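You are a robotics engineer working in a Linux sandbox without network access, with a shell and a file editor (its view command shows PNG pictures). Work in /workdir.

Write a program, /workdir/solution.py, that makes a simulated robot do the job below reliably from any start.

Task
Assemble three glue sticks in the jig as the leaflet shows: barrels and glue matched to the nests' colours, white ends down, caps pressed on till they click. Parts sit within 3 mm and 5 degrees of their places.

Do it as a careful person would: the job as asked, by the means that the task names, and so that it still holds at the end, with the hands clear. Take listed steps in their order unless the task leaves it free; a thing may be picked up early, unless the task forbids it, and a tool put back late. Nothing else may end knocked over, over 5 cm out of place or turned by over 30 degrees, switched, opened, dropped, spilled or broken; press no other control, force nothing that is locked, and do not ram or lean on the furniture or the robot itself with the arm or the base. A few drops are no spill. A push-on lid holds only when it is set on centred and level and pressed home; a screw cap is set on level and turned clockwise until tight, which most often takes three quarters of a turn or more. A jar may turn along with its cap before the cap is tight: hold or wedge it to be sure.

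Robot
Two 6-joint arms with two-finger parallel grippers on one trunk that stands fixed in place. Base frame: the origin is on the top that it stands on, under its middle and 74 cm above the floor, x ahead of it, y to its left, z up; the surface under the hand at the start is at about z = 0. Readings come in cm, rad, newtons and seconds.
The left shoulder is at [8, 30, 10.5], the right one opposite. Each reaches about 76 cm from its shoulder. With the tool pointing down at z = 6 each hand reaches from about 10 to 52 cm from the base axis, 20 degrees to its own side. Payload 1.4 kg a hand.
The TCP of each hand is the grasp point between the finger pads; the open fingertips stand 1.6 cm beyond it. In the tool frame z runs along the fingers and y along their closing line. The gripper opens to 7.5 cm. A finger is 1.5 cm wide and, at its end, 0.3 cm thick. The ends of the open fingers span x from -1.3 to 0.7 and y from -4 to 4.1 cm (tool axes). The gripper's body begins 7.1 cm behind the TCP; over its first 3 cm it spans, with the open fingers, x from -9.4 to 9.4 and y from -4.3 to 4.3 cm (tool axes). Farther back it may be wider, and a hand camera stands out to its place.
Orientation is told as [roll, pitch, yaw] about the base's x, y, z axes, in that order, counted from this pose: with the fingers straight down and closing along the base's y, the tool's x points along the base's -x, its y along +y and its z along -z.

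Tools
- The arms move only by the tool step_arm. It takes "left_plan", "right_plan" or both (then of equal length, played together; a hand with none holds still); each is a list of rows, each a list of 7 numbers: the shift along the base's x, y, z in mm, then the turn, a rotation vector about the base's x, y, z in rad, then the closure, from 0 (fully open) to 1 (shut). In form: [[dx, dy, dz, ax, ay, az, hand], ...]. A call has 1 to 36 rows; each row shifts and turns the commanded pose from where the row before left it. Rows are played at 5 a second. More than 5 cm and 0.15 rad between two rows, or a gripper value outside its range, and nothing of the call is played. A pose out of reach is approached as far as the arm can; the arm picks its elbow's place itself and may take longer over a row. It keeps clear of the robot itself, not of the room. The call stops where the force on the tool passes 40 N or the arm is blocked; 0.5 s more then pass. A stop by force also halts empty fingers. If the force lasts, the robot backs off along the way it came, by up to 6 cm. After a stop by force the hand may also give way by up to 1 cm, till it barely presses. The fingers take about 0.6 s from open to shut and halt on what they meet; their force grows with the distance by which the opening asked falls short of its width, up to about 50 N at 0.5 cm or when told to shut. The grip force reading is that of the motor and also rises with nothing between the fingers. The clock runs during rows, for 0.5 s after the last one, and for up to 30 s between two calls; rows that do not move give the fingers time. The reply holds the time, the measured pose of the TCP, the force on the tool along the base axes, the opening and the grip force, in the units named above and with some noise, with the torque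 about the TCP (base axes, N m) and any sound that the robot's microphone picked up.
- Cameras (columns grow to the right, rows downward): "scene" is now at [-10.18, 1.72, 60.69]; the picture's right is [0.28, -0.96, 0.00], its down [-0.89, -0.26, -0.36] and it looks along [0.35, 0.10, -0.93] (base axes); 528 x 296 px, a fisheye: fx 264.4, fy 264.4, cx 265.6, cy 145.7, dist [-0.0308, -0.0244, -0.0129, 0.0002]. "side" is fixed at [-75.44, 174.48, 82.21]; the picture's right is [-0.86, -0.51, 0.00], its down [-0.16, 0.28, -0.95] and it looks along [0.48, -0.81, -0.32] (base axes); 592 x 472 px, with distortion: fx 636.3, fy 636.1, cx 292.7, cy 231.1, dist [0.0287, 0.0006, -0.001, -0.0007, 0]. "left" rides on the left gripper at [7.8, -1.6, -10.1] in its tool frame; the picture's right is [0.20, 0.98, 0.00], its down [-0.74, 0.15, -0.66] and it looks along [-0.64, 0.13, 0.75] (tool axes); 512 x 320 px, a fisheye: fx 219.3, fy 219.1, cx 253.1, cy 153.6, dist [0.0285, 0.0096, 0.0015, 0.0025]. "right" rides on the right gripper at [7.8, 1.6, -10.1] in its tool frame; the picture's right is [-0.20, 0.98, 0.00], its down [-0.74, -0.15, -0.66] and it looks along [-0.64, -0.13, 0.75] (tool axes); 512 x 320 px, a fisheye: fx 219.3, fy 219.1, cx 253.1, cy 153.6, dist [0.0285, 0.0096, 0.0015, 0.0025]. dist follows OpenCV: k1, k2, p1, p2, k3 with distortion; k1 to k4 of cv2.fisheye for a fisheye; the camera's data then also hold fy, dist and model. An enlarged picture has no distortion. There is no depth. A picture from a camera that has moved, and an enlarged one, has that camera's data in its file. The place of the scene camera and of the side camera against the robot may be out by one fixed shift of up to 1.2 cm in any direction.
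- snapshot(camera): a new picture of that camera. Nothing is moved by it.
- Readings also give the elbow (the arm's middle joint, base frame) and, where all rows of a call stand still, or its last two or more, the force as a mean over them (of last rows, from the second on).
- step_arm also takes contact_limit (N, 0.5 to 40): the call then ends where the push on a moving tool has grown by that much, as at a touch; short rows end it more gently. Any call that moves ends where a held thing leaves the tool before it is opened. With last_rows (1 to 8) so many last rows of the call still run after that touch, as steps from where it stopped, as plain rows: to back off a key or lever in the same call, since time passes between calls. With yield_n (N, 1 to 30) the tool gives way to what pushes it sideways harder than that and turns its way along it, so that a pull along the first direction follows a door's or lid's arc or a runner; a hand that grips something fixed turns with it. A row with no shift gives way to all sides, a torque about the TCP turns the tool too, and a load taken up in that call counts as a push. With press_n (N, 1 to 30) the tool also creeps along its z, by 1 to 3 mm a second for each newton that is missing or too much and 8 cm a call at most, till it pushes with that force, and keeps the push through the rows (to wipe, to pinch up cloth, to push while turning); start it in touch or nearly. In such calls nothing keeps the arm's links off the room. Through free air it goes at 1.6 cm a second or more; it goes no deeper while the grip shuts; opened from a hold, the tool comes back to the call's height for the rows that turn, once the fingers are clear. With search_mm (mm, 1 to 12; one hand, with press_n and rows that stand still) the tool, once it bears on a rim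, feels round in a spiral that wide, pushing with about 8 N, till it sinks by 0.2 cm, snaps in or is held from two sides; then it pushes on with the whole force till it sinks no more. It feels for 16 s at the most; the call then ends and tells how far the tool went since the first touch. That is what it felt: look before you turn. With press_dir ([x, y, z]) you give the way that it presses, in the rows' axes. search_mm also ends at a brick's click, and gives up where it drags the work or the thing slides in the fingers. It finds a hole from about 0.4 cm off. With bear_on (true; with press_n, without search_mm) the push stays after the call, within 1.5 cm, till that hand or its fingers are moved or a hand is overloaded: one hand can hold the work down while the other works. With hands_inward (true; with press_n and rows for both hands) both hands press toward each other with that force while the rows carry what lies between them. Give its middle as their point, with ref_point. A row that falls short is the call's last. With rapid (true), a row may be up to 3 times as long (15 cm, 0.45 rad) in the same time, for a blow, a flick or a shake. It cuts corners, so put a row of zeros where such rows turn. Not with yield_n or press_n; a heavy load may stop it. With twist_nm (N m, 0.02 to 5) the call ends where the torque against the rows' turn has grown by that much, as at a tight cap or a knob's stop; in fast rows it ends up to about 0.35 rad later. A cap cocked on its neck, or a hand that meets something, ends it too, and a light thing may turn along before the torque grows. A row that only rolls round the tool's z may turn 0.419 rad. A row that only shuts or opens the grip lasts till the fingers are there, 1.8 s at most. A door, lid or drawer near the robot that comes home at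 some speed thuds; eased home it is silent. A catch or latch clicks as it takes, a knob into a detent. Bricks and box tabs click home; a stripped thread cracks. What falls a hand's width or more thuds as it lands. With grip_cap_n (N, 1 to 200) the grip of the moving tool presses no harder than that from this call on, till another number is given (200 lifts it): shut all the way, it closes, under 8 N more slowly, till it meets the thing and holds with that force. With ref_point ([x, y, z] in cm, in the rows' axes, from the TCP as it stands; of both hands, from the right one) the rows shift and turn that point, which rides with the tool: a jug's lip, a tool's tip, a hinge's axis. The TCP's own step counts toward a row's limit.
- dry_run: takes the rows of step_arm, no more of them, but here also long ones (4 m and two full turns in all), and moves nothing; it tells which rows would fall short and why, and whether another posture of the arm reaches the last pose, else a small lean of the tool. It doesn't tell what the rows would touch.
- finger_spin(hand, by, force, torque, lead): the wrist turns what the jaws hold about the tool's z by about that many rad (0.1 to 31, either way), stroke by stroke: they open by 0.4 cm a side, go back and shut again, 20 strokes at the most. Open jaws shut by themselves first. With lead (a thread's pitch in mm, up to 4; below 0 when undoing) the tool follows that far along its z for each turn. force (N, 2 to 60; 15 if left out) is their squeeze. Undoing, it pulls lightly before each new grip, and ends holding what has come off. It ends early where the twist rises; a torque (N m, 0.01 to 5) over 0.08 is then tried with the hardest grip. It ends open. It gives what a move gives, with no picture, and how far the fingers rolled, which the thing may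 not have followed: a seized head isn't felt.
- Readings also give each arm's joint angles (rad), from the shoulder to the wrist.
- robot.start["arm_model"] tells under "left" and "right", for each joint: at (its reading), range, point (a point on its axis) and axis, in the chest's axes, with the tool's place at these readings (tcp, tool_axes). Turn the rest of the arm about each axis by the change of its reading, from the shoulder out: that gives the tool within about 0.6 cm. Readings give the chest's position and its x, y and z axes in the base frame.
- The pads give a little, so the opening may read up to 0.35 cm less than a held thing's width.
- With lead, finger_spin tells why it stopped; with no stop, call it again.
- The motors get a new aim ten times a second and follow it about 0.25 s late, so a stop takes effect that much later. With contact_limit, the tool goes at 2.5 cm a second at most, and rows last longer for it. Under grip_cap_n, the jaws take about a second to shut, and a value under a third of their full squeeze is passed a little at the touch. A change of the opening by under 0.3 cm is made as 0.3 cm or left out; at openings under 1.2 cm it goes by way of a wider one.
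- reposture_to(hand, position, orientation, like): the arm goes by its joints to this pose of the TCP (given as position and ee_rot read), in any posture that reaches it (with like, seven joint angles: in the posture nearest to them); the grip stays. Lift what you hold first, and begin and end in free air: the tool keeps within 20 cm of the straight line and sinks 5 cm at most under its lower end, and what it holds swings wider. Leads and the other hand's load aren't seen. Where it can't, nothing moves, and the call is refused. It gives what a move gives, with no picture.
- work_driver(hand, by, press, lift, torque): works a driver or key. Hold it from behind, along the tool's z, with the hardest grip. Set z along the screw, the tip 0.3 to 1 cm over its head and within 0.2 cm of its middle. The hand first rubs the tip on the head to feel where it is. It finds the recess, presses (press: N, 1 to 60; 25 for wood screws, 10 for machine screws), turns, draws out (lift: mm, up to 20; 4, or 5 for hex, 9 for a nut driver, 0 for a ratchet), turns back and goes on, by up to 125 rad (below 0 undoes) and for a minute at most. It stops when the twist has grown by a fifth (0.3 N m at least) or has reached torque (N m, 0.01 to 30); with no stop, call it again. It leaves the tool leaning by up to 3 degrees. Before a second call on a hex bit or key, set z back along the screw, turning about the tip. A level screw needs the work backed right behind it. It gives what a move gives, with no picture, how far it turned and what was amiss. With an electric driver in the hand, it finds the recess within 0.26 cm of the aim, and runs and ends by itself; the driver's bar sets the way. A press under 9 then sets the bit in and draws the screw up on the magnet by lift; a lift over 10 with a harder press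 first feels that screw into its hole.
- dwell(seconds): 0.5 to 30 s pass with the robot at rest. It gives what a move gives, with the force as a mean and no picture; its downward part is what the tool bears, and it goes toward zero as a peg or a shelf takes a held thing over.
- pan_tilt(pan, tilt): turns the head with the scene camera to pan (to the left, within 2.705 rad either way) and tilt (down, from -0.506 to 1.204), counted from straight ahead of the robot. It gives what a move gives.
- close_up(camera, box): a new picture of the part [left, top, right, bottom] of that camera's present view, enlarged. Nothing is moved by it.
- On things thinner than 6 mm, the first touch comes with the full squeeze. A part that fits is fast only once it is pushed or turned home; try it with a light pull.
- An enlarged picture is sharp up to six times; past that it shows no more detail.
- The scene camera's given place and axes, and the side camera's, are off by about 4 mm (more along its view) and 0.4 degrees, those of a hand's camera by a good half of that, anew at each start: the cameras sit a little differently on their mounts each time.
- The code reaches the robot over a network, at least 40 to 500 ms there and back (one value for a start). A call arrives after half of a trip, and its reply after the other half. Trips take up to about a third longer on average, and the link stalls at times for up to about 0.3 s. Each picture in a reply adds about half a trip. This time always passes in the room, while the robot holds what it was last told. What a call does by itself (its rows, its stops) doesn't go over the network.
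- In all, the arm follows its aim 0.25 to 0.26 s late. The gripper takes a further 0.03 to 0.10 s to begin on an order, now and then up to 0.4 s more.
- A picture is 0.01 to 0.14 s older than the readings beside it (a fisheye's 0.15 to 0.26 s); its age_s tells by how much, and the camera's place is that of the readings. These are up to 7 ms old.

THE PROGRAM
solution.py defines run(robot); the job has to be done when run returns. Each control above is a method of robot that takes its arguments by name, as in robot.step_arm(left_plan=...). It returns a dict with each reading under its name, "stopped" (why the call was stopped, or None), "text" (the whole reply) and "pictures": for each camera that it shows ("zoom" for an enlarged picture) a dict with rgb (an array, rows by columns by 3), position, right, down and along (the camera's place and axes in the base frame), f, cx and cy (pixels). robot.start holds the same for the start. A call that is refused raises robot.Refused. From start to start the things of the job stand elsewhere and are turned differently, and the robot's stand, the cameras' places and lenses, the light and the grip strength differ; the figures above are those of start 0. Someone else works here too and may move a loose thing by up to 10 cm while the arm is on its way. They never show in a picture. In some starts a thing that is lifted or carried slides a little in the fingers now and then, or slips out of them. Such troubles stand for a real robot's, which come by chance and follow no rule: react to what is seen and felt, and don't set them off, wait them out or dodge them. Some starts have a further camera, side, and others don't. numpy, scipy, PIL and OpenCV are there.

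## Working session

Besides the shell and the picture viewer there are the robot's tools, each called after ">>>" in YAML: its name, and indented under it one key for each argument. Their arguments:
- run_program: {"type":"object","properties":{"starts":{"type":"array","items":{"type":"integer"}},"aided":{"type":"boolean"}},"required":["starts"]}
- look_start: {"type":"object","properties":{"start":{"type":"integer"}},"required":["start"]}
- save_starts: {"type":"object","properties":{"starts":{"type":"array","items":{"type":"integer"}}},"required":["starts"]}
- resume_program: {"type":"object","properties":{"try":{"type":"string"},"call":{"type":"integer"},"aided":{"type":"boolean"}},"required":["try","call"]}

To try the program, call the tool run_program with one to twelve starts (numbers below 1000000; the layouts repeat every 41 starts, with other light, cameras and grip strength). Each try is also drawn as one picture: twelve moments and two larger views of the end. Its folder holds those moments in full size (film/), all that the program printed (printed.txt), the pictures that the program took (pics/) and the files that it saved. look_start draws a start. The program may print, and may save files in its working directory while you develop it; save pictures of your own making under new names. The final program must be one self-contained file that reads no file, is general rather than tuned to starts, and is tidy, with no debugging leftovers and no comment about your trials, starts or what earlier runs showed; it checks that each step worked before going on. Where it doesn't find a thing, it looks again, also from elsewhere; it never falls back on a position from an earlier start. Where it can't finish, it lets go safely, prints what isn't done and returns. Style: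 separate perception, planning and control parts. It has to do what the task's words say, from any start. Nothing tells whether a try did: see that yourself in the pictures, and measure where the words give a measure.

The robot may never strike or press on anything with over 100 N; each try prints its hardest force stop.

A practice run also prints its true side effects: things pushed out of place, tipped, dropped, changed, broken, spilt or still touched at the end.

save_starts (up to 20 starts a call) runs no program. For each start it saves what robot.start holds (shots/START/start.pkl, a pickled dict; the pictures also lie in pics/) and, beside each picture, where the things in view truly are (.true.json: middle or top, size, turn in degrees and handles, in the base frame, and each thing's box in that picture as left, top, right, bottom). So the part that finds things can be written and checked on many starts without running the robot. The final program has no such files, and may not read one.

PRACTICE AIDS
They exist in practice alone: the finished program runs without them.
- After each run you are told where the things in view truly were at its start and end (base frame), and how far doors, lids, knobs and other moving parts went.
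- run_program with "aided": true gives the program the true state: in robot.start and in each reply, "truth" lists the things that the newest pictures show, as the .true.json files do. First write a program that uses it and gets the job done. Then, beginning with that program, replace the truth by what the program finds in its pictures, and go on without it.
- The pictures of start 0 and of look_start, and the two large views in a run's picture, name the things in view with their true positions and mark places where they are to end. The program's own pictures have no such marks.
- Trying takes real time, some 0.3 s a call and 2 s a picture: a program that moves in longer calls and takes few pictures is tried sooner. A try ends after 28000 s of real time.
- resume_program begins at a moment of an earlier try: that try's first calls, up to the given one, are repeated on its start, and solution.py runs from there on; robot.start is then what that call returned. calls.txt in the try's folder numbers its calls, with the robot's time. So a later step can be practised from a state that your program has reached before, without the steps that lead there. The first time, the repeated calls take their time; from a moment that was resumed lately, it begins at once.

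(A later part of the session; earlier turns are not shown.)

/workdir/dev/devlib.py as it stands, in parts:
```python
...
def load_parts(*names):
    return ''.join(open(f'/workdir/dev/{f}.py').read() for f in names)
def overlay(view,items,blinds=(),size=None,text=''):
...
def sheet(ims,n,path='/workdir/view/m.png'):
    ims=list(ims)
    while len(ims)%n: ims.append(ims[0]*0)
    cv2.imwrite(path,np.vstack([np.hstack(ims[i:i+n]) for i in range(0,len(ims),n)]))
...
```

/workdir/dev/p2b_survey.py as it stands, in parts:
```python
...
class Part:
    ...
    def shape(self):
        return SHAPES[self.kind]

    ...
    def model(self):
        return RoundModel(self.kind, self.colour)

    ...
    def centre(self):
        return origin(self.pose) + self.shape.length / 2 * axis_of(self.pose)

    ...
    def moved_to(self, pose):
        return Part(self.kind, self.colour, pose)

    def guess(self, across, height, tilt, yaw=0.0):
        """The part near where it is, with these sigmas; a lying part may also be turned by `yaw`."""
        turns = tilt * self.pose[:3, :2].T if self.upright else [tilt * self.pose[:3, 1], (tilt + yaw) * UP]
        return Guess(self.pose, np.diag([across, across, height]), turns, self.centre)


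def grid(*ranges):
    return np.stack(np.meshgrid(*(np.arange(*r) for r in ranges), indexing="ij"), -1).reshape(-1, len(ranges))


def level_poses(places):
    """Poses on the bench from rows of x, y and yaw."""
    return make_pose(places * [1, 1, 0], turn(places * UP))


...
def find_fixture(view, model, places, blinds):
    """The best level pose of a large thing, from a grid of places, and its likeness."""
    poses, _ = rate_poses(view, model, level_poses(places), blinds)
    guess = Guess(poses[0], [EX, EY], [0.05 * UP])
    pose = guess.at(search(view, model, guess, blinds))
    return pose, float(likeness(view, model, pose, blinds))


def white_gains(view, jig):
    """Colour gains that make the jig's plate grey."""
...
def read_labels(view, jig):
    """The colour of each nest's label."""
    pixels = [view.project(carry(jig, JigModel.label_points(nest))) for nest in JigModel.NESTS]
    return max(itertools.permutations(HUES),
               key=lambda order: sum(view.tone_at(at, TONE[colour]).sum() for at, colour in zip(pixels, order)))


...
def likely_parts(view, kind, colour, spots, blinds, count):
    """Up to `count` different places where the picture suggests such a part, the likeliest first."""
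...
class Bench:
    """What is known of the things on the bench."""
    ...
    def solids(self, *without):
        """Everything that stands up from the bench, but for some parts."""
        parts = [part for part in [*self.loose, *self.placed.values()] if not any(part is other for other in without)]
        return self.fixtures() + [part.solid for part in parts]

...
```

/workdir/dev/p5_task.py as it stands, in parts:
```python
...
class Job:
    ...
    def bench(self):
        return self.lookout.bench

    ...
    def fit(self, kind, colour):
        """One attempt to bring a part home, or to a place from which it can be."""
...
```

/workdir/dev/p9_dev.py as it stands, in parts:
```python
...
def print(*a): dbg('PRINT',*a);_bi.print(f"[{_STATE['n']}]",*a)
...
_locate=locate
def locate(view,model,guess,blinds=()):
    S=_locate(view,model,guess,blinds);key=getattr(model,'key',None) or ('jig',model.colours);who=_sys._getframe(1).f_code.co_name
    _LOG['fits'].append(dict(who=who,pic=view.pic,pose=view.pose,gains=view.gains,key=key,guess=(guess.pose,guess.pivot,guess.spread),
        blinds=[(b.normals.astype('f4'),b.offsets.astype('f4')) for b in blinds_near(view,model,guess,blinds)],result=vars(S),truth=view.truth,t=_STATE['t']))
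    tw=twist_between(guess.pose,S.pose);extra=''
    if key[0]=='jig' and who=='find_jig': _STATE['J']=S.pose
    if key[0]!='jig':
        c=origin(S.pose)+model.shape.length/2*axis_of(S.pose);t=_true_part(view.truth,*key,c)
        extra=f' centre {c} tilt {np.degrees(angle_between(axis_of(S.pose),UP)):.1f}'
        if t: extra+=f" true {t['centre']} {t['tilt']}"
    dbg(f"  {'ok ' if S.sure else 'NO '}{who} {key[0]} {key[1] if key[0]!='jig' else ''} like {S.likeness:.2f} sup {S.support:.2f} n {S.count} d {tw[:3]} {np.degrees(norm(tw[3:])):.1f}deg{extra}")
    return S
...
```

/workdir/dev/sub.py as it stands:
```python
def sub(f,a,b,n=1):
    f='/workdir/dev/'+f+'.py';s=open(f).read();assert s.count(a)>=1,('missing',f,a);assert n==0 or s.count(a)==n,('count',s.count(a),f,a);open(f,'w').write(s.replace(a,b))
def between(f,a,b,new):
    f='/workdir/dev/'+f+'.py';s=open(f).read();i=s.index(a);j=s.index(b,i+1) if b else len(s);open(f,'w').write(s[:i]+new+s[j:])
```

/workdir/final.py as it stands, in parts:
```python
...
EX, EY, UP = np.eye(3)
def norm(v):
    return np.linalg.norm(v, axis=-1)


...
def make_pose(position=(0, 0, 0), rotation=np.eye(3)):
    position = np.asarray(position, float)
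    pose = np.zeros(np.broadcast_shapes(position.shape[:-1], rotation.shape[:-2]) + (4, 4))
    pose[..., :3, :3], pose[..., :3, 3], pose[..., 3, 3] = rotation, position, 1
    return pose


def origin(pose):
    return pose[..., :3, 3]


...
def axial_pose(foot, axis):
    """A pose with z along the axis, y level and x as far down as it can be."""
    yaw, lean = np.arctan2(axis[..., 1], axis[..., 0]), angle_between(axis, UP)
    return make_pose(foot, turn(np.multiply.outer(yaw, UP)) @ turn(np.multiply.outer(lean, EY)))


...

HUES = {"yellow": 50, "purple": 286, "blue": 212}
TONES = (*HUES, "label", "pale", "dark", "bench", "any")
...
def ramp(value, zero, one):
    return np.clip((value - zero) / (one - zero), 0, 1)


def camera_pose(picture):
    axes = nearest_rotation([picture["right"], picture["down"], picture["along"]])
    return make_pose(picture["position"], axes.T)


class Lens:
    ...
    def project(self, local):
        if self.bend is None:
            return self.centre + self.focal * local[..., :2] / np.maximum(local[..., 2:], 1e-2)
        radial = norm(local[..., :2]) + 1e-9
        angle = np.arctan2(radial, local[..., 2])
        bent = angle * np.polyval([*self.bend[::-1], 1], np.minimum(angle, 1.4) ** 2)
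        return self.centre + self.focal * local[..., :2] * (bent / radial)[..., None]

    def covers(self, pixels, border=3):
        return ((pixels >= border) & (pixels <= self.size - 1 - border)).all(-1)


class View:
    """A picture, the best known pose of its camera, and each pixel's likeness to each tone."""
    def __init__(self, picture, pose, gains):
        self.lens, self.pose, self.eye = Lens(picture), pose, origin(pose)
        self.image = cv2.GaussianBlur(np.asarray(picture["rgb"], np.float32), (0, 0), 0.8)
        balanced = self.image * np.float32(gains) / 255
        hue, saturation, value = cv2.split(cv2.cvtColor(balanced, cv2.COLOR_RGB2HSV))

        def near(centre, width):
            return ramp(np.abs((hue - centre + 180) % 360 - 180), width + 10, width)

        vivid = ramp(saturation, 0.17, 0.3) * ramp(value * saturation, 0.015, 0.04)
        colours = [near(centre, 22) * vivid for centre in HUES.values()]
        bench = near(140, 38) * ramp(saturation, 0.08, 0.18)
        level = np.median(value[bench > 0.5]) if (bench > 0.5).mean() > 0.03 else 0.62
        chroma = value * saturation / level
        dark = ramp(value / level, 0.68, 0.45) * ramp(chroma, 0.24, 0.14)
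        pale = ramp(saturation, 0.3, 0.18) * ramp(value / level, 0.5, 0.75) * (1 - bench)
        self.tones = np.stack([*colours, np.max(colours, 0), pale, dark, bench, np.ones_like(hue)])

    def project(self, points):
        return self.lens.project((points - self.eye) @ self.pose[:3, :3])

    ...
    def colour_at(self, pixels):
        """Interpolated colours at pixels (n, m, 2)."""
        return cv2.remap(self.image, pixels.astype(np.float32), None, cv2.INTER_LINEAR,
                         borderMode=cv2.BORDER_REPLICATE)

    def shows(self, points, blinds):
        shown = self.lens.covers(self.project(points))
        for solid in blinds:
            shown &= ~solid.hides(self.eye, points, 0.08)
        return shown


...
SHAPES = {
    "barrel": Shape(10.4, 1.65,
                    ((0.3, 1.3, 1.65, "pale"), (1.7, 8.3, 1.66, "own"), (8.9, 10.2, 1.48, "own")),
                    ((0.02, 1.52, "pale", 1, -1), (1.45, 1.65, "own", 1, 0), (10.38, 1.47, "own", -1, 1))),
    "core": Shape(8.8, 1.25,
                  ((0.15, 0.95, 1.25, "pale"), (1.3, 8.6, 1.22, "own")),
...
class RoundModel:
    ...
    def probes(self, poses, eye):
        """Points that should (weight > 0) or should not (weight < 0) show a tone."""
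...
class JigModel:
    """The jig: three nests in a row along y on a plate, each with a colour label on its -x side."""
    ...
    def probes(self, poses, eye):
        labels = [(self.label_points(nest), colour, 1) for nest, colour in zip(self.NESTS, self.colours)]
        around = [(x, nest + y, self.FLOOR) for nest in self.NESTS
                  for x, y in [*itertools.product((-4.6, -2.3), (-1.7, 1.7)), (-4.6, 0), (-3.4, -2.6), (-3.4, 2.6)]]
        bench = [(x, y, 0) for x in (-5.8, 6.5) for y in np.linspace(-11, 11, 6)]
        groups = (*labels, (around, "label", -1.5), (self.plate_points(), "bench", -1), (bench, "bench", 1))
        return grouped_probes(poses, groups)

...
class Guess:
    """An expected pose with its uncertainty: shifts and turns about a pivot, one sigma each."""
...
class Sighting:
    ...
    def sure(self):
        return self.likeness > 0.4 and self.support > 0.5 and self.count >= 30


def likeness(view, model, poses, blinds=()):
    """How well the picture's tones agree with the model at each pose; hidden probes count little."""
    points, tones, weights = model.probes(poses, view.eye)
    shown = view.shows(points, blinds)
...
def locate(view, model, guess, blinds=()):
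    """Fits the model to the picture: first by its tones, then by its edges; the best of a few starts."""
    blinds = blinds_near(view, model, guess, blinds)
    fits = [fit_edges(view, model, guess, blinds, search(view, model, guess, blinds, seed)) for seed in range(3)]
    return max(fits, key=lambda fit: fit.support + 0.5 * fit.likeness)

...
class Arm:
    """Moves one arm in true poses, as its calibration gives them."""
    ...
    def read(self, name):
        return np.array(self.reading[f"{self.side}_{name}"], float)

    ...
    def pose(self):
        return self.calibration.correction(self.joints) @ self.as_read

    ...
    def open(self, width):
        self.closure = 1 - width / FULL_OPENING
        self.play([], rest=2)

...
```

```bash
cd /workdir; cat > dev/ds.py <<'E'
exec(open('/workdir/dev/devlib.py').read());exec(load_parts('p1_base','p2_see','p2b_survey','p3_plan'))
np.set_printoptions(precision=2,suppress=True,linewidth=200)
DS=[0,1,2,3,4,5,12,19,29,33,34,39]
def ds(i): return pickle.load(open(f'/workdir/runs/012_start{i}/scene.pkl','rb'))
E
cat > /tmp/a.py <<'E'
exec(open('/workdir/dev/ds.py').read())
ims=[]
for i in (0,4,34):
    D=ds(i)
    if i==0:
        for t in D['truth']: print(t)
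        print({k:(v if k!='rgb' else np.shape(v)) for k,v in D['pics'][2].items()})
    for p in D['pics'][1:]:
        ims.append(cv2.resize(np.asarray(p['rgb'])[:,:,::-1],(400,400),interpolation=cv2.INTER_AREA))
sheet(ims,4)
E
python3 /tmp/a.py
```

```text
{'name': 'yellow stick barrel', 'centre': [28.9, 22.5, 2.6], 'size': [3.3, 3.3, 10.4], 'yaw': -90.0, 'tilt': 91, 'foot_top_z': [0.9, 4.3]}
{'name': 'yellow glue core', 'centre': [19.0, -25.0, 4.8], 'size': [2.5, 2.5, 8.8], 'yaw': -98.0, 'tilt': 0, 'foot_top_z': [0.4, 9.2]}
{'name': 'purple stick barrel', 'centre': [28.9, 35.5, 2.6], 'size': [3.3, 3.3, 10.4], 'yaw': -90.0, 'tilt': 91, 'foot_top_z': [0.9, 4.3]}
{'name': 'purple glue core', 'centre': [18.1, -31.0, 4.8], 'size': [2.5, 2.5, 8.8], 'yaw': -98.0, 'tilt': 0, 'foot_top_z': [0.4, 9.2]}
{'name': 'blue stick barrel', 'centre': [28.9, 29.0, 2.6], 'size': [3.3, 3.3, 10.4], 'yaw': -90.0, 'tilt': 91, 'foot_top_z': [0.9, 4.3]}
{'name': 'blue glue core', 'centre': [19.8, -19.1, 4.8], 'size': [2.5, 2.5, 8.8], 'yaw': -98.0, 'tilt': 0, 'foot_top_z': [0.4, 9.2]}
{'name': 'jumbo stick cap', 'centre': [37.9, -28.7, 1.9], 'size': [3.6, 3.6, 2.9], 'yaw': -121.0, 'tilt': 0, 'foot_top_z': [0.4, 3.3]}
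{'name': 'jumbo stick cap', 'centre': [34.9, -33.9, 1.9], 'size': [3.6, 3.6, 2.9], 'yaw': -121.0, 'tilt': 0, 'foot_top_z': [0.4, 3.3]}
{'name': 'jumbo stick cap', 'centre': [31.8, -39.0, 1.9], 'size': [3.6, 3.6, 2.9], 'yaw': -121.0, 'tilt': 0, 'foot_top_z': [0.4, 3.3]}
{'position': array([-7.95, -0.02, 62.47]), 'right': array([-0., -1.,  0.]), 'down': array([-0.81,  0.  , -0.58]), 'along': array([ 0.58, -0.  , -0.81]), 'f': 1134.1, 'cx': 748.1, 'cy': 174.8, 'age_s': 0.221, 'rgb': (528, 528, 3)}
```

View /workdir/view/m.png

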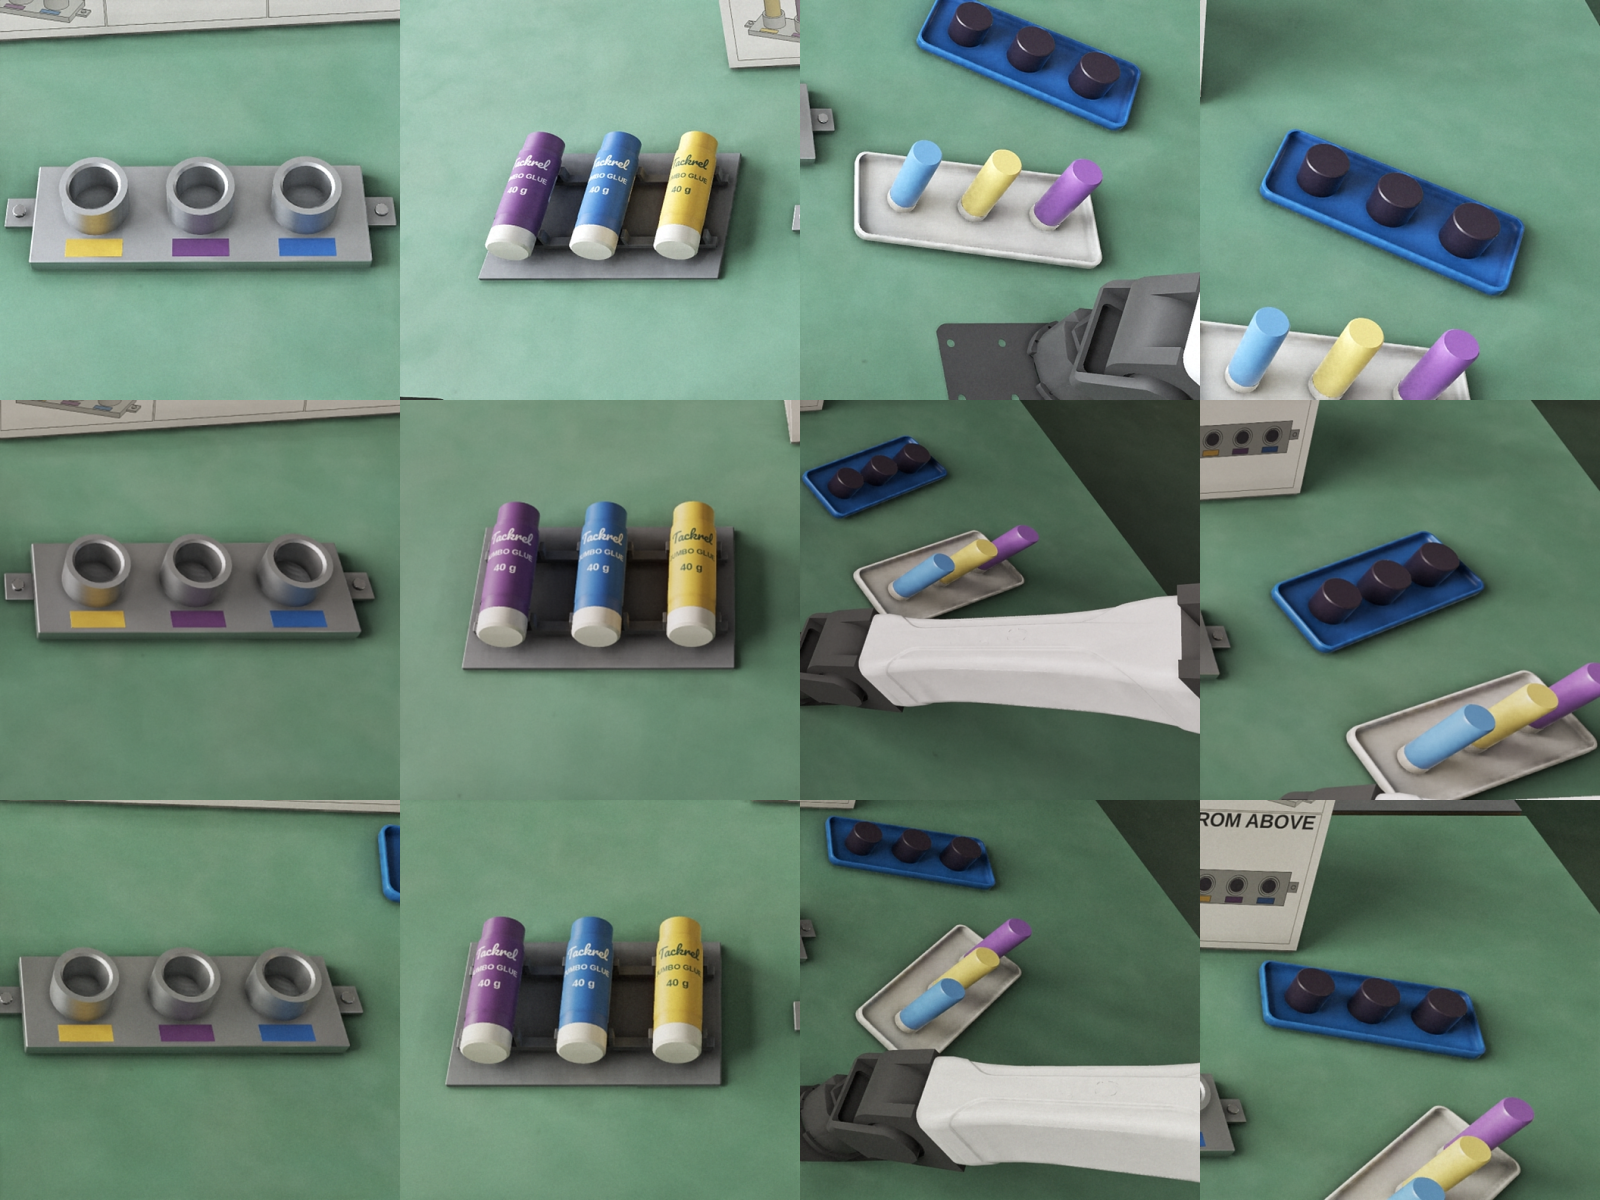

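```bash
cd /workdir; cat >> dev/ds.py <<'E'
def true_parts(T):
    out=[]
    for t in T:
        n=t['name'].split();kind=n[-1];c=np.array(t['centre']);L=SHAPES[kind].length
        ax=UP if t['tilt']<20 else EX
        out.append(Part(kind,None if kind=='cap' else n[0],axial_pose(c-L/2*ax,ax)))
    return out
def prep(i):
    f=f'/tmp/prep{i}.pkl'
    if os.path.exists(f): return pickle.load(open(f,'rb'))
    D=ds(i);v=View(D['pics'][0],camera_pose(D['pics'][0]),np.ones(3))
    rough,_=find_fixture(v,JigModel(),grid((16, 44, 0.9), (-40, 40, 0.9), (-0.4, 0.45, 0.1)),[])
    v=View(D['pics'][1],camera_pose(D['pics'][1]),np.ones(3))
    S=locate(v,JigModel(),Guess(rough, 0.7 * np.eye(3), [0.004 * EX, 0.004 * EY, 0.04 * UP]),[])
    jig = level_poses(np.array([*origin(S.pose)[:2], np.arctan2(S.pose[1, 0], S.pose[0, 0])]))
    r=dict(jig=jig,err=make_pose(origin(jig)-origin(S.pose)),gains=white_gains(v,S.pose),colours=read_labels(v,S.pose),S=vars(S))
    pickle.dump(r,open(f,'wb'));return r
E
cat > /tmp/a.py <<'E'
exec(open('/workdir/dev/ds.py').read())
for i in DS:
    D=ds(i);P=prep(i);parts=true_parts(D['truth']);yj=[p for p in parts if str(p)=='blue barrel'][0].centre[1]-29
    off=origin(P['jig'])-[28,yj,0]
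    print(i,'jig off',off,'gains',P['gains'],'sup %.2f like %.2f'%(P['S']['support'],P['S']['likeness']))
    row=[]
    for p in sorted(parts,key=str):
        pic=D['pics'][{'barrel':2,'core':3,'cap':4}[p.kind]]
        v=View(pic,make_pose(-off)@P['err']@camera_pose(pic),P['gains'])
        pts,tones,w=p.model.probes(p.pose,v.eye);m=(w>0)&(tones==p.model.tone['own'])&v.shows(pts,[q.solid for q in parts if q is not p])
        if m.sum()<3: continue
        c=v.colour_at(v.project(pts[m])[None])*np.float32(P['gains'])/255
        h=cv2.cvtColor(c,cv2.COLOR_RGB2HSV)[0];md=np.median(h,0)
        row.append(f'{str(p)[:1]+p.kind[:2]} {md[0]:3.0f} {md[1]:.2f} {md[2]:.2f}')
    v=View(D['pics'][4],make_pose(-off)@P['err']@camera_pose(D['pics'][4]),P['gains'])
    caps=[p for p in parts if p.kind=='cap'];mid=(origin(caps[0].pose)+origin(caps[1].pose))/2
    for nm,pt in (('tray',mid-2.5*EX),('bench',np.array([18,yj+10,0]))):
        vv=v if nm=='tray' else View(D['pics'][0],make_pose(-off)@P['err']@camera_pose(D['pics'][0]),P['gains'])
        md=cv2.cvtColor(vv.colour_at(vv.project(pt[None])[None])*np.float32(P['gains'])/255,cv2.COLOR_RGB2HSV)[0,0];row.append(f'{nm} {md[0]:3.0f} {md[1]:.2f} {md[2]:.2f}')
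    print('   ',' | '.join(row))
E
python3 /tmp/a.py
```

```text
0 jig off [-0.15  0.08  0.  ] gains [1.02 1.   0.98] sup 0.91 like 1.00
    bba 210 0.44 0.73 | bco 207 0.34 0.79 | cca 233 0.39 0.25 | cca 238 0.37 0.25 | cca 232 0.43 0.28 | pba 281 0.35 0.58 | pco 280 0.36 0.65 | yba  48 0.46 0.65 | yco  50 0.40 0.84 | tray 214 0.75 0.65 | bench 145 0.20 0.74Traceback (most recent call last):
  File "/tmp/a.py", line 3, in <module>
    D=ds(i);P=prep(i);parts=true_parts(D['truth']);yj=[p for p in parts if str(p)=='blue barrel'][0].centre[1]-29
                            ~~~~~~~~~~^^^^^^^^^^^^
  File "<string>", line 8, in true_parts
KeyError: 'tray'
```

```bash
cd /workdir; python3 - <<'E'
exec(open('dev/sub.py').read())
sub('ds',"n=t['name'].split();kind=n[-1];","n=t['name'].split();kind=n[-1]\n        if kind not in SHAPES: continue\n        ")
E
python3 /tmp/a.py; python3 - <<'E'
import pickle
for t in pickle.load(open('/workdir/runs/012_start1/scene.pkl','rb'))['truth']: print(t)
E
```

```text
0 jig off [-0.15  0.08  0.  ] gains [1.02 1.   0.98] sup 0.91 like 1.00
    bba 210 0.44 0.73 | bco 207 0.34 0.79 | cca 233 0.39 0.25 | cca 238 0.37 0.25 | cca 232 0.43 0.28 | pba 281 0.35 0.58 | pco 280 0.36 0.65 | yba  48 0.46 0.65 | yco  50 0.40 0.84 | tray 214 0.75 0.65 | bench 145 0.20 0.74
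1 jig off [ 0.48 -0.57  0.  ] gains [0.98 0.99 1.03] sup 0.91 like 1.00
    bba 211 0.44 0.71 | bco 208 0.36 0.83 | cca 251 0.32 0.22 | cca 248 0.31 0.26 | cca 245 0.32 0.29 | pba 276 0.31 0.69 | pco 225 0.05 1.00 | yba  51 0.37 0.73 | yco  51 0.39 0.85 | tray 214 0.74 0.61 | bench 144 0.20 0.71
2 jig off [-0.31  1.09  0.  ] gains [0.98 0.98 1.04] sup 0.89 like 1.00
    bba 212 0.40 0.74 | bco 208 0.32 0.84 | cca 230 0.51 0.11 | cca 235 0.44 0.16 | cca 243 0.35 0.23 | pba 276 0.38 0.58 | pco 280 0.35 0.69 | yba  49 0.43 0.67 | yco  50 0.35 0.82 | tray 216 0.68 0.42 | bench 147 0.17 0.75
3 jig off [ 0.65 -0.63 -0.  ] gains [0.96 0.99 1.05] sup 0.93 like 1.00
    bba 214 0.37 0.43 | bco 206 0.35 0.51 | cca 228 0.48 0.14 | cca 231 0.43 0.15 | cca 232 0.45 0.18 | pba 270 0.36 0.34 | pco 281 0.32 0.51 | yba  46 0.58 0.46 | yco  47 0.37 0.61 | tray 215 0.73 0.57 | bench 145 0.18 0.68
4 jig off [1.15 0.15 0.  ] gains [0.98 1.   1.03] sup 0.90 like 1.00
    bba 211 0.45 0.64 | bco 209 0.42 0.69 | cca 244 0.36 0.20 | cca 241 0.38 0.19 | cca 242 0.37 0.17 | pba 279 0.34 0.54 | pco 281 0.41 0.34 | yba  48 0.47 0.58 | yco  46 0.45 0.55 | tray 217 0.74 0.38 | bench 143 0.22 0.60
5 jig off [-0.12 -0.36 -0.  ] gains [1. 1. 1.] sup 0.90 like 1.00
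    bba 210 0.42 0.75 | bco 206 0.35 0.83 | cca 231 0.43 0.20 | cca 228 0.50 0.22 | cca 225 0.55 0.22 | pba 269 0.31 0.72 | pco 279 0.40 0.68 | yba  47 0.46 0.68 | yco  50 0.40 0.83 | tray 215 0.72 0.63 | bench 147 0.19 0.76
12 jig off [-0.14  0.14  0.  ] gains [1.   0.99 1.01] sup 0.95 like 1.00
    bba 214 0.42 0.49 | bco 209 0.38 0.51 | cca 227 0.53 0.17 | cca 225 0.52 0.16 | cca 226 0.55 0.17 | pba 278 0.36 0.37 | pco 281 0.34 0.46 | yba  45 0.60 0.51 | yco  46 0.42 0.55 | tray 216 0.65 0.31 | bench 144 0.19 0.72
19 jig off [-0.11  0.15  0.  ] gains [0.99 1.   1.01] sup 0.94 like 1.00
    bba 213 0.45 0.47 | bco 207 0.32 0.53 | cca 223 0.61 0.18 | cca 224 0.64 0.17 | cca 222 0.61 0.20 | pba 276 0.39 0.37 | pco 281 0.34 0.55 | yba  44 0.62 0.55 | yco  45 0.40 0.64 | tray 217 0.72 0.52 | bench 145 0.20 0.72
29 jig off [ 0.18 -0.12  0.  ] gains [1.   0.99 1.01] sup 0.90 like 1.00
    bba 211 0.44 0.68 | bco 209 0.43 0.75 | cca 239 0.37 0.25 | cca 241 0.37 0.23 | cca 238 0.39 0.24 | pba 283 0.31 0.54 | pco 276 0.02 0.93 | yba  45 0.46 0.71 | yco  49 0.43 0.76 | tray 215 0.76 0.57 | bench 148 0.21 0.72
33 jig off [0.23 0.03 0.  ] gains [0.99 1.   1.01] sup 0.94 like 1.00
    bba 212 0.40 0.51 | bco 209 0.39 0.55 | cca 231 0.48 0.19 | cca 226 0.58 0.19 | cca 224 0.62 0.19 | pba 284 0.37 0.41 | pco 282 0.35 0.49 | yba  45 0.60 0.55 | yco  47 0.42 0.61 | tray 216 0.70 0.53 | bench 143 0.21 0.71
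34 jig off [0.25 1.14 0.  ] gains [0.98 0.98 1.04] sup 0.90 like 1.00
    bba 213 0.49 0.63 | bco 209 0.43 0.65 | cca 251 0.31 0.22 | cca 244 0.35 0.19 | cca 242 0.35 0.18 | pba 277 0.40 0.49 | pco 280 0.40 0.60 | yba  47 0.46 0.57 | yco  49 0.35 0.81 | tray 215 0.78 0.52 | bench 143 0.23 0.57
39 jig off [0.33 0.55 0.  ] gains [1.   0.99 1.01] sup 0.89 like 1.00
    bba 212 0.47 0.67 | bco 210 0.46 0.71 | cca 241 0.35 0.20 | cca 239 0.35 0.21 | cca 237 0.38 0.22 | pba 280 0.34 0.55 | pco 278 0.40 0.40 | yba  47 0.45 0.71 | yco  46 0.39 0.53 | tray 215 0.77 0.53 | bench 147 0.23 0.69
{'name': 'yellow stick barrel', 'centre': [28.9, 2.5, 2.6], 'size': [3.3, 3.3, 10.4], 'yaw': -90.0, 'tilt': 91, 'foot_top_z': [0.9, 4.3]}
{'name': 'yellow glue core', 'centre': [11.7, -46.8, 4.8], 'size': [2.5, 2.5, 8.8], 'yaw': -113.0, 'tilt': 0, 'foot_top_z': [0.4, 9.2]}
{'name': 'purple stick barrel', 'centre': [28.9, 15.5, 2.6], 'size': [3.3, 3.3, 10.4], 'yaw': -90.0, 'tilt': 91, 'foot_top_z': [0.9, 4.3]}
{'name': 'purple glue core', 'centre': [9.4, -52.3, 4.8], 'size': [2.5, 2.5, 8.8], 'yaw': -113.0, 'tilt': 0, 'foot_top_z': [0.4, 9.2]}
{'name': 'blue stick barrel', 'centre': [28.9, 9.0, 2.6], 'size': [3.3, 3.3, 10.4], 'yaw': -90.0, 'tilt': 91, 'foot_top_z': [0.9, 4.3]}
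{'name': 'blue glue core', 'centre': [14.0, -41.3, 4.8], 'size': [2.5, 2.5, 8.8], 'yaw': -113.0, 'tilt': 0, 'foot_top_z': [0.4, 9.2]}
{'name': 'jumbo stick cap', 'centre': [44.3, -44.0, 1.9], 'size': [3.6, 3.6, 2.9], 'yaw': -116.0, 'tilt': 0, 'foot_top_z': [0.4, 3.3]}
{'name': 'jumbo stick cap', 'centre': [41.7, -49.5, 1.9], 'size': [3.6, 3.6, 2.9], 'yaw': -116.0, 'tilt': 0, 'foot_top_z': [0.4, 3.3]}
{'name': 'jumbo stick cap', 'centre': [39.1, -54.9, 1.9], 'size': [3.6, 3.6, 2.9], 'yaw': -116.0, 'tilt': 0, 'foot_top_z': [0.4, 3.3]}
{'name': 'glue core tray', 'centre': [11.7, -46.8, 0.6], 'size': [20.0, 8.0, 1.2], 'yaw': -113.0, 'tilt': 0, 'foot_top_z': [0.0, 1.2]}
```

```bash
cd /workdir; cat > /tmp/a.py <<'E'
exec(open('/workdir/dev/ds.py').read())
im=cv2.imread('view/m.png')[:,:,::-1]
print(im[215,605],im[205,520],im[215,680],im[350,600],im[195,915],im[165,1325],im[220,1350])
ims=[]
for i in (0,3,19):
    D=ds(i);P=prep(i);parts=true_parts(D['truth']);yj=[p for p in parts if str(p)=='blue barrel'][0].centre[1]-29
    off=origin(P['jig'])-[28,yj,0]
    for k in (2,3,4):
        pic=D['pics'][k];v=View(pic,make_pose(-off)@P['err']@camera_pose(pic),P['gains'])
        ims.append(overlay(v,[(p.model,p.pose,(0,0,255)) for p in parts],[],528))
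sheet(ims,3)
E
python3 /tmp/a.py
```

```text
[ 58  86 131] [108  71 128] [219 193  91] [152 193 173] [ 82 115 152] [60 52 67] [ 39  86 152]
```

View /workdir/view/m.png

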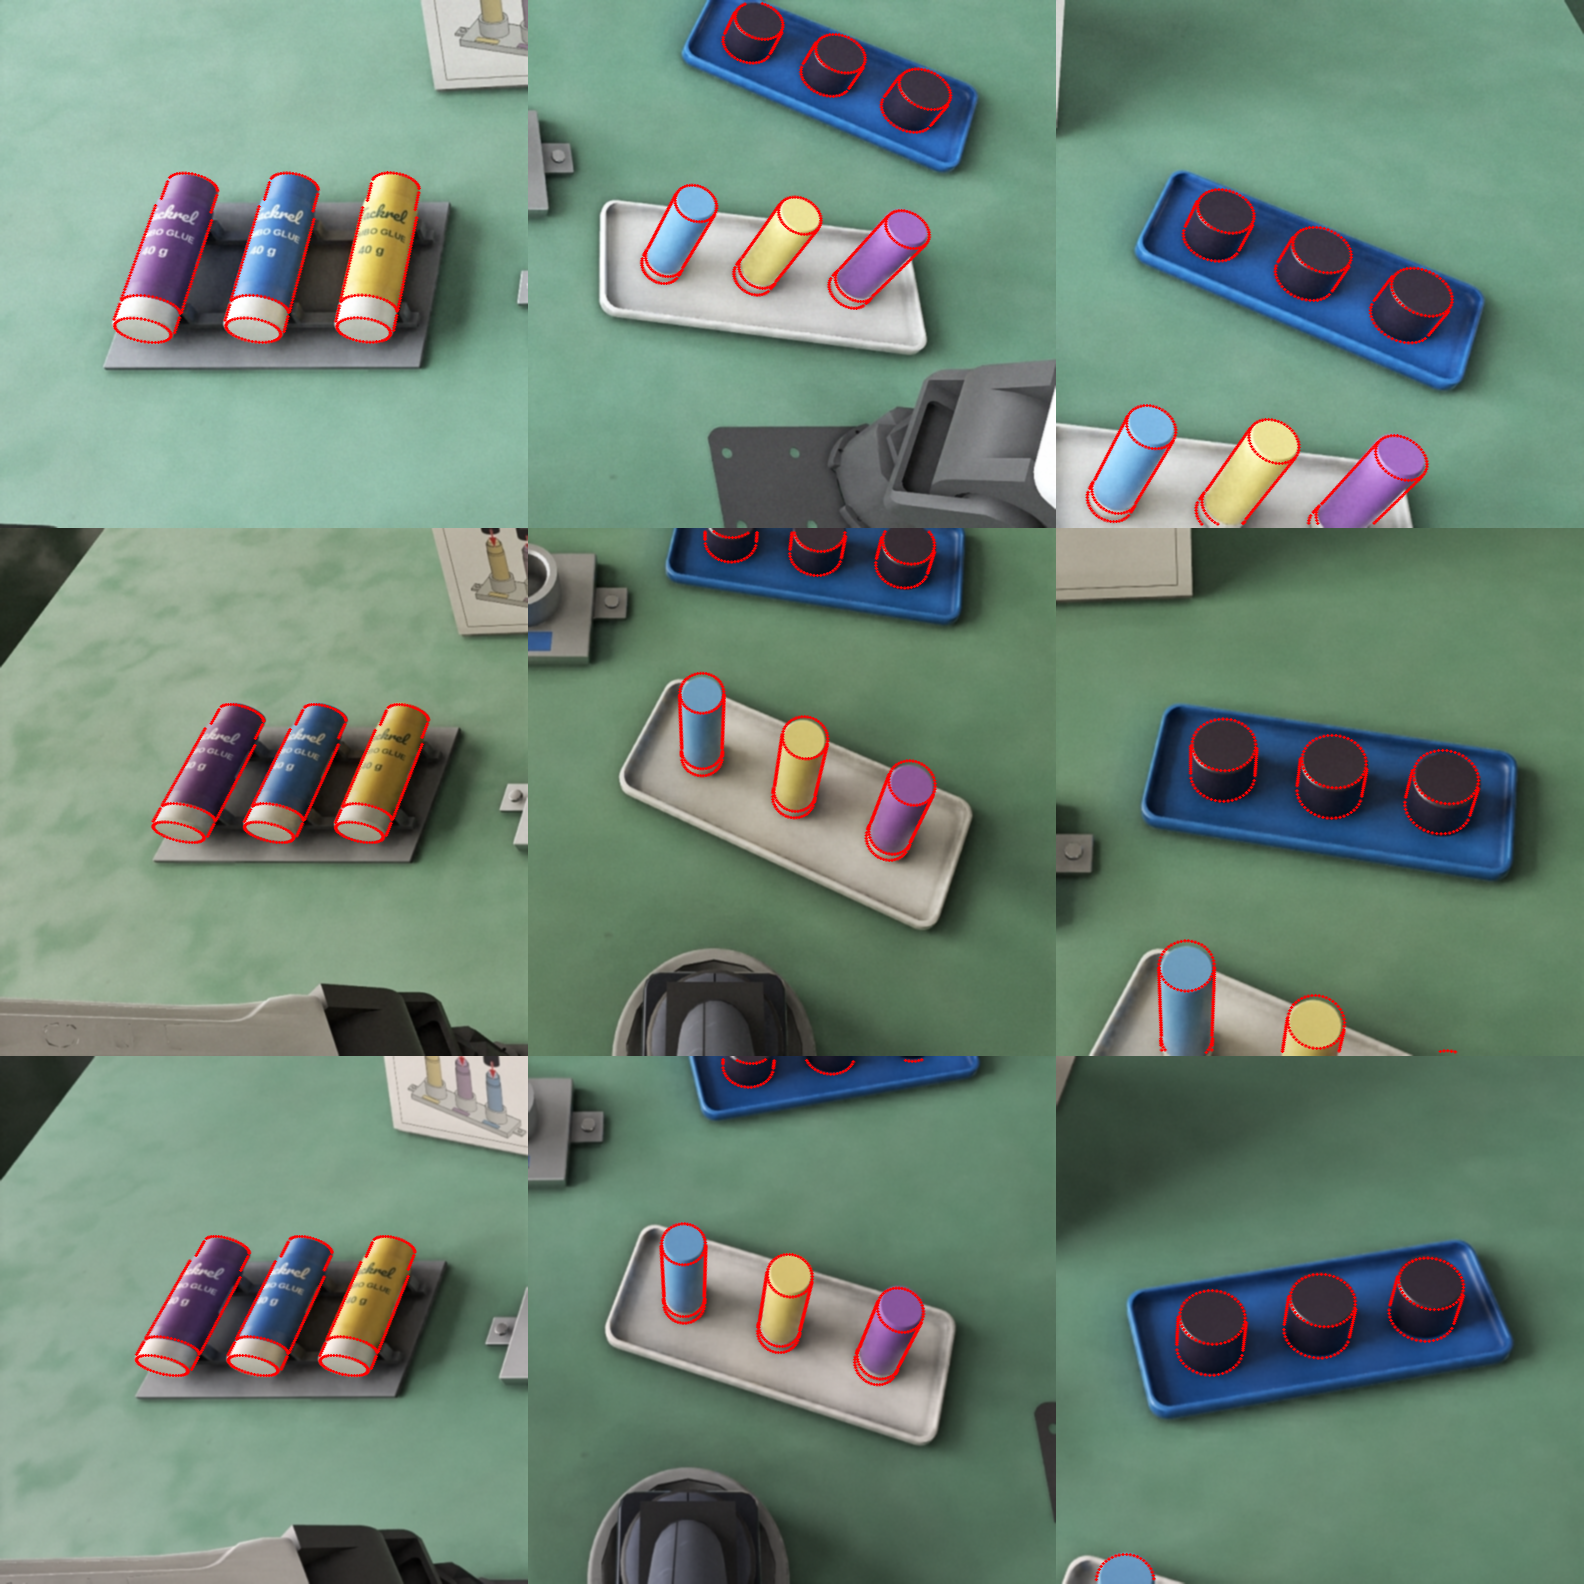

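```bash
cd /workdir; python3 - <<'E'
exec(open('dev/sub.py').read())
sub('p2_see','HUES = {"yellow": 50, "purple": 286, "blue": 212}','HUES = {"yellow": 48, "purple": 279, "blue": 210}')
sub('p2_see','vivid = ramp(saturation, 0.17, 0.3) * ramp(value * saturation, 0.015, 0.04)','vivid = ramp(saturation, 0.13, 0.24) * ramp(value * saturation, 0.015, 0.04)')
sub('p2_see','pale = ramp(saturation, 0.3, 0.18)','pale = ramp(saturation, 0.26, 0.16)')
sub('p2_see','''


def locate(''','''
def locate(''')
sub('p2_see','''        return self.likeness > 0.4 and self.support > 0.5 and self.count >= 30
''','''        return self.likeness > 0.4 and self.support > 0.5 and self.count >= 30

    @property
    def merit(self):
        return self.support + 0.5 * self.likeness
''')
sub('p2_see','key=lambda fit: fit.support + 0.5 * fit.likeness)','key=lambda fit: fit.merit)\n')
E
cat > /tmp/a.py <<'E'
exec(open('/workdir/dev/ds.py').read())
exec(load_parts('p4_ctrl'))
class R: pass
def robot_blinds(D):
    r=R();r.start=dict(D['start'],pictures=D['cams']);out=[Bench.POLE_FOOT]
    for s in('left','right'):
        a=Arm(r,s);a.reading=D['read'][s];out+=a.solids()
    return out
for i in map(int,sys.argv[1:]):
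    D=ds(i);P=prep(i);parts=true_parts(D['truth']);yj=[p for p in parts if str(p)=='blue barrel'][0].centre[1]-29
    off=origin(P['jig'])-[28,yj,0];bench=Bench(P['jig'],P['colours'])
    V=[View(p,P['err']@camera_pose(p),P['gains']) for p in D['pics']];bl=robot_blinds(D)
    print('start',i)
    for kind,colour in [(k,c) for k in('barrel','core') for c in HUES]+[('cap',None)]:
        t=time.time();H=likely_parts(V[0],kind,colour,bench.spots,bl+bench.solids(),10 if kind=='cap' else 4);t1=time.time()-t
        row=[]
        for h in H:
            d=min(norm(p.centre+off-h.centre) for p in parts if str(p)==str(h))
            z=[v for v in V[1:] if v.lens.covers(v.project(h.centre),70)]
            l=float(likeness(V[0],h.model,h.pose,bl+bench.solids()))
            if not z: row.append(f'[{"U" if h.upright else "L"} d{d:.0f} {l:.2f} -]');continue
            S=locate(z[0],h.model,h.guess(0.6,0.2 if h.upright else 0.5,0.012,0.15),bl+bench.solids())
            d2=min(norm(p.centre+off-h.moved_to(S.pose).centre) for p in parts if str(p)==str(h))
            row.append(f'[{"U" if h.upright else "L"} d{d2:.1f} {l:.2f} l{S.likeness:.2f} s{S.support:.2f}]')
        print(f'  {colour} {kind} {t1:.1f}s {time.time()-t:.1f}s',*row)
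E
python3 /tmp/a.py 0 3 4 19 1
```

```text
start 0
  yellow barrel 0.5s 1.4s [U d48.5 0.70 l0.68 s0.31] [L d0.1 0.65 l0.86 s0.95] [L d48.4 0.64 l0.69 s0.28] [L d16.3 0.46 l0.39 s0.17]
  purple barrel 0.4s 1.1s [L d0.1 0.68 l0.81 s0.82] [U d67.9 0.65 l0.66 s0.32] [L d67.1 0.60 l0.68 s0.31] [L d2.7 0.44 l0.62 s0.41]
  blue barrel 0.7s 1.6s [L d0.1 0.69 l0.83 s0.88] [U d49.6 0.61 l0.66 s0.33] [L d49.3 0.59 l0.59 s0.26] [L d54.6 0.51 l0.55 s0.30]
  yellow core 0.4s 0.9s [U d0.4 0.87 l1.00 s0.78] [L d3.5 0.72 l0.95 s0.49] [L d46 0.55 -] [L d34.4 0.51 l0.46 s0.26]
  purple core 0.3s 1.0s [U d0.5 0.77 l0.98 s0.78] [L d3.1 0.74 l0.95 s0.46] [L d68.0 0.71 l0.59 s0.42] [L d67.2 0.58 l0.68 s0.49]
  blue core 0.5s 1.0s [U d0.4 0.80 l0.99 s0.78] [L d3.3 0.78 l0.86 s0.39] [L d18.8 0.50 l0.63 s0.39] [U d17.2 0.49 l0.57 s0.33]
  None cap 0.2s 1.0s [L d0.5 0.73 l0.66 s0.35] [L d0.4 0.71 l0.82 s0.36] [L d0.2 0.64 l0.84 s0.36] [L d62.6 0.58 l0.34 s0.37] [U d63.2 0.57 l0.36 s0.40] [L d49.7 0.55 l0.45 s0.45] [L d55.5 0.52 l0.45 s0.52] [U d55.9 0.52 l0.52 s0.35] [U d1.5 0.51 l0.64 s0.35] [U d1.5 0.50 l0.64 s0.43]
start 3
  yellow barrel 0.3s 0.8s [L d0.1 0.67 l0.74 s0.92] [U d50.0 0.53 l0.72 s0.32] [L d30 0.49 -] [L d50.3 0.44 l0.52 s0.12]
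  purple barrel 0.3s 0.9s [L d0.3 0.67 l0.72 s0.71] [U d67.6 0.57 l0.64 s0.29] [L d2.9 0.52 l0.59 s0.28] [L d2.9 0.46 l0.66 s0.34]
  blue barrel 0.6s 1.2s [L d0.2 0.82 l0.83 s0.84] [U d49.4 0.58 l0.61 s0.36] [L d51.0 0.53 l0.50 s0.20] [L d2.7 0.53 l0.78 s0.40]
  yellow core 0.3s 0.6s [U d0.2 0.73 l0.94 s0.78] [L d3.0 0.62 l0.70 s0.35] [L d50 0.53 -] [U d49 0.51 -]
  purple core 0.3s 0.8s [U d0.2 0.78 l0.88 s0.76] [L d69.2 0.76 l0.61 s0.46] [L d3.3 0.60 l0.64 s0.27] [L d67.8 0.56 l0.57 s0.38]
  blue core 0.4s 1.1s [U d0.2 0.85 l0.84 s0.76] [L d3.4 0.68 l0.73 s0.40] [L d50.4 0.59 l0.51 s0.53] [L d14.4 0.49 l0.44 s0.27]
  None cap 0.3s 1.0s [L d0.3 0.71 l0.77 s0.28] [L d26 0.69 -] [L d0.7 0.64 l0.75 s0.35] [L d0.6 0.63 l0.66 s0.37] [U d1.9 0.59 l0.64 s0.32] [L d47.3 0.55 l0.18 s0.46] [U d49.4 0.55 l0.50 s0.47] [L d47.0 0.52 l0.52 s0.38] [L d41.5 0.51 l0.38 s0.36] [U d42.1 0.48 l0.35 s0.33]
start 4
  yellow barrel 0.4s 1.0s [L d58.9 0.57 l0.61 s0.30] [L d46 0.53 -] [L d0.2 0.51 l0.92 s0.94] [U d3.3 0.48 l0.82 s0.44]
  purple barrel 0.3s 1.0s [L d0.0 0.58 l0.90 s0.90] [L d77.5 0.52 l0.61 s0.31] [U d3.9 0.48 l0.37 s0.10] [U d3.4 0.42 l0.41 s0.23]
  blue barrel 0.5s 1.7s [L d0.1 0.69 l0.89 s0.91] [L d57.9 0.67 l0.71 s0.40] [U d56.9 0.61 l0.77 s0.29] [L d59.7 0.56 l0.65 s0.30]
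  yellow core 0.3s 1.1s [L d5.6 0.66 l0.73 s0.49] [L d3.9 0.55 l0.61 s0.22] [L d39.9 0.53 l0.46 s0.20] [U d3.5 0.52 l0.64 s0.40]
  purple core 0.3s 1.0s [L d6.1 0.64 l0.74 s0.47] [L d73.9 0.60 l0.60 s0.48] [U d74.3 0.53 l0.40 s0.15] [U d2.4 0.51 l0.57 s0.32]
  blue core 0.5s 1.7s [L d5.0 0.84 l0.91 s0.69] [U d0.4 0.79 l1.00 s0.76] [L d2.9 0.65 l0.83 s0.55] [U d3.4 0.61 l0.71 s0.46]
  None cap 0.4s 1.1s [L d0.5 0.60 l0.54 s0.33] [L d51.1 0.57 l0.51 s0.30] [U d57.8 0.57 l0.46 s0.33] [L d0.3 0.55 l0.52 s0.50] [L d92 0.53 -] [L d0.3 0.53 l0.50 s0.74] [U d43.9 0.52 l0.54 s0.47] [L d44.4 0.49 l0.57 s0.28] [L d50.5 0.48 l0.39 s0.53] [U d50.9 0.47 l0.72 s0.34]
start 19
  yellow barrel 0.4s 1.3s [U d50.9 0.65 l0.74 s0.36] [L d0.1 0.58 l0.87 s0.93] [L d49.9 0.48 l0.48 s0.23] [L d17.3 0.46 l0.45 s0.27]
  purple barrel 0.3s 1.0s [L d0.2 0.66 l0.75 s0.75] [U d68.7 0.59 l0.67 s0.33] [L d3.2 0.51 l0.59 s0.24] [L d69.4 0.45 l0.47 s0.16]
  blue barrel 0.5s 1.2s [L d0.1 0.77 l0.82 s0.85] [U d50.1 0.66 l0.68 s0.32] [U d50.9 0.49 l0.52 s0.16] [L d50.2 0.48 l0.46 s0.17]
  yellow core 0.3s 0.9s [U d0.3 0.81 l0.95 s0.76] [L d3.3 0.65 l0.72 s0.39] [L d34.0 0.50 l0.49 s0.22] [L d56 0.47 -]
  purple core 0.3s 0.8s [U d0.4 0.83 l0.91 s0.74] [L d69.5 0.77 l0.63 s0.50] [L d3.2 0.62 l0.67 s0.33] [L d70.3 0.46 l0.54 s0.44]
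  blue core 0.4s 1.1s [U d0.4 0.60 l0.93 s0.79] [L d3.1 0.60 l0.68 s0.35] [L d52.1 0.58 l0.47 s0.32] [L d14.4 0.51 l0.48 s0.20]
  None cap 0.3s 1.0s [L d0.4 0.67 l0.62 s0.30] [L d0.3 0.62 l0.75 s0.25] [L d36 0.61 -] [L d29 0.61 -] [L d0.4 0.60 l0.51 s0.26] [L d50.7 0.55 l0.37 s0.31] [L d49.7 0.53 l0.42 s0.38] [U d52.4 0.51 l0.60 s0.41] [L d42.7 0.49 l0.17 s0.34] [L d43.7 0.48 l0.37 s0.38]
start 1
  yellow barrel 0.4s 0.9s [U d3.4 0.64 l0.49 s0.23] [L d1.1 0.61 l0.58 s0.22] [L d44 0.54 -] [L d2.2 0.54 l0.53 s0.18]
  purple barrel 0.3s 1.0s [L d0.2 0.67 l0.86 s0.86] [L d2.4 0.47 l0.61 s0.45] [U d3.9 0.47 l0.39 s0.13] [U d3.4 0.44 l0.42 s0.27]
  blue barrel 0.5s 1.6s [L d0.1 0.65 l0.89 s0.91] [L d50.7 0.55 l0.42 s0.32] [L d53.7 0.53 l0.71 s0.59] [U d53.3 0.53 l0.60 s0.32]
  yellow core 0.3s 0.9s [U d51.3 0.69 l0.78 s0.46] [L d52.0 0.56 l0.87 s0.50] [L d51 0.49 -] [L d36.2 0.49 l0.43 s0.21]
  purple core 0.2s 1.1s [L d71.1 0.63 l0.60 s0.41] [L d70.1 0.60 l0.67 s0.51] [U d71.2 0.54 l0.39 s0.17] [L d35.8 0.38 l0.41 s0.18]
  blue core 0.4s 1.5s [U d1.2 0.75 l0.94 s0.51] [L d4.3 0.64 l0.94 s0.82] [L d53.2 0.57 l0.62 s0.43] [L d18.6 0.50 l0.47 s0.18]
  None cap 0.3s 1.1s [L d0.2 0.67 l0.70 s0.52] [L d0.3 0.61 l0.67 s0.42] [L d0.3 0.60 l0.76 s0.47] [L d53.6 0.54 l0.55 s0.38] [L d59.4 0.53 l0.39 s0.36] [U d51.6 0.48 l0.57 s0.44] [L d52.1 0.48 l0.44 s0.42] [U d0.4 0.47 l0.72 s0.80] [U d58.2 0.47 l0.62 s0.37] [L d47 0.45 -]
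```

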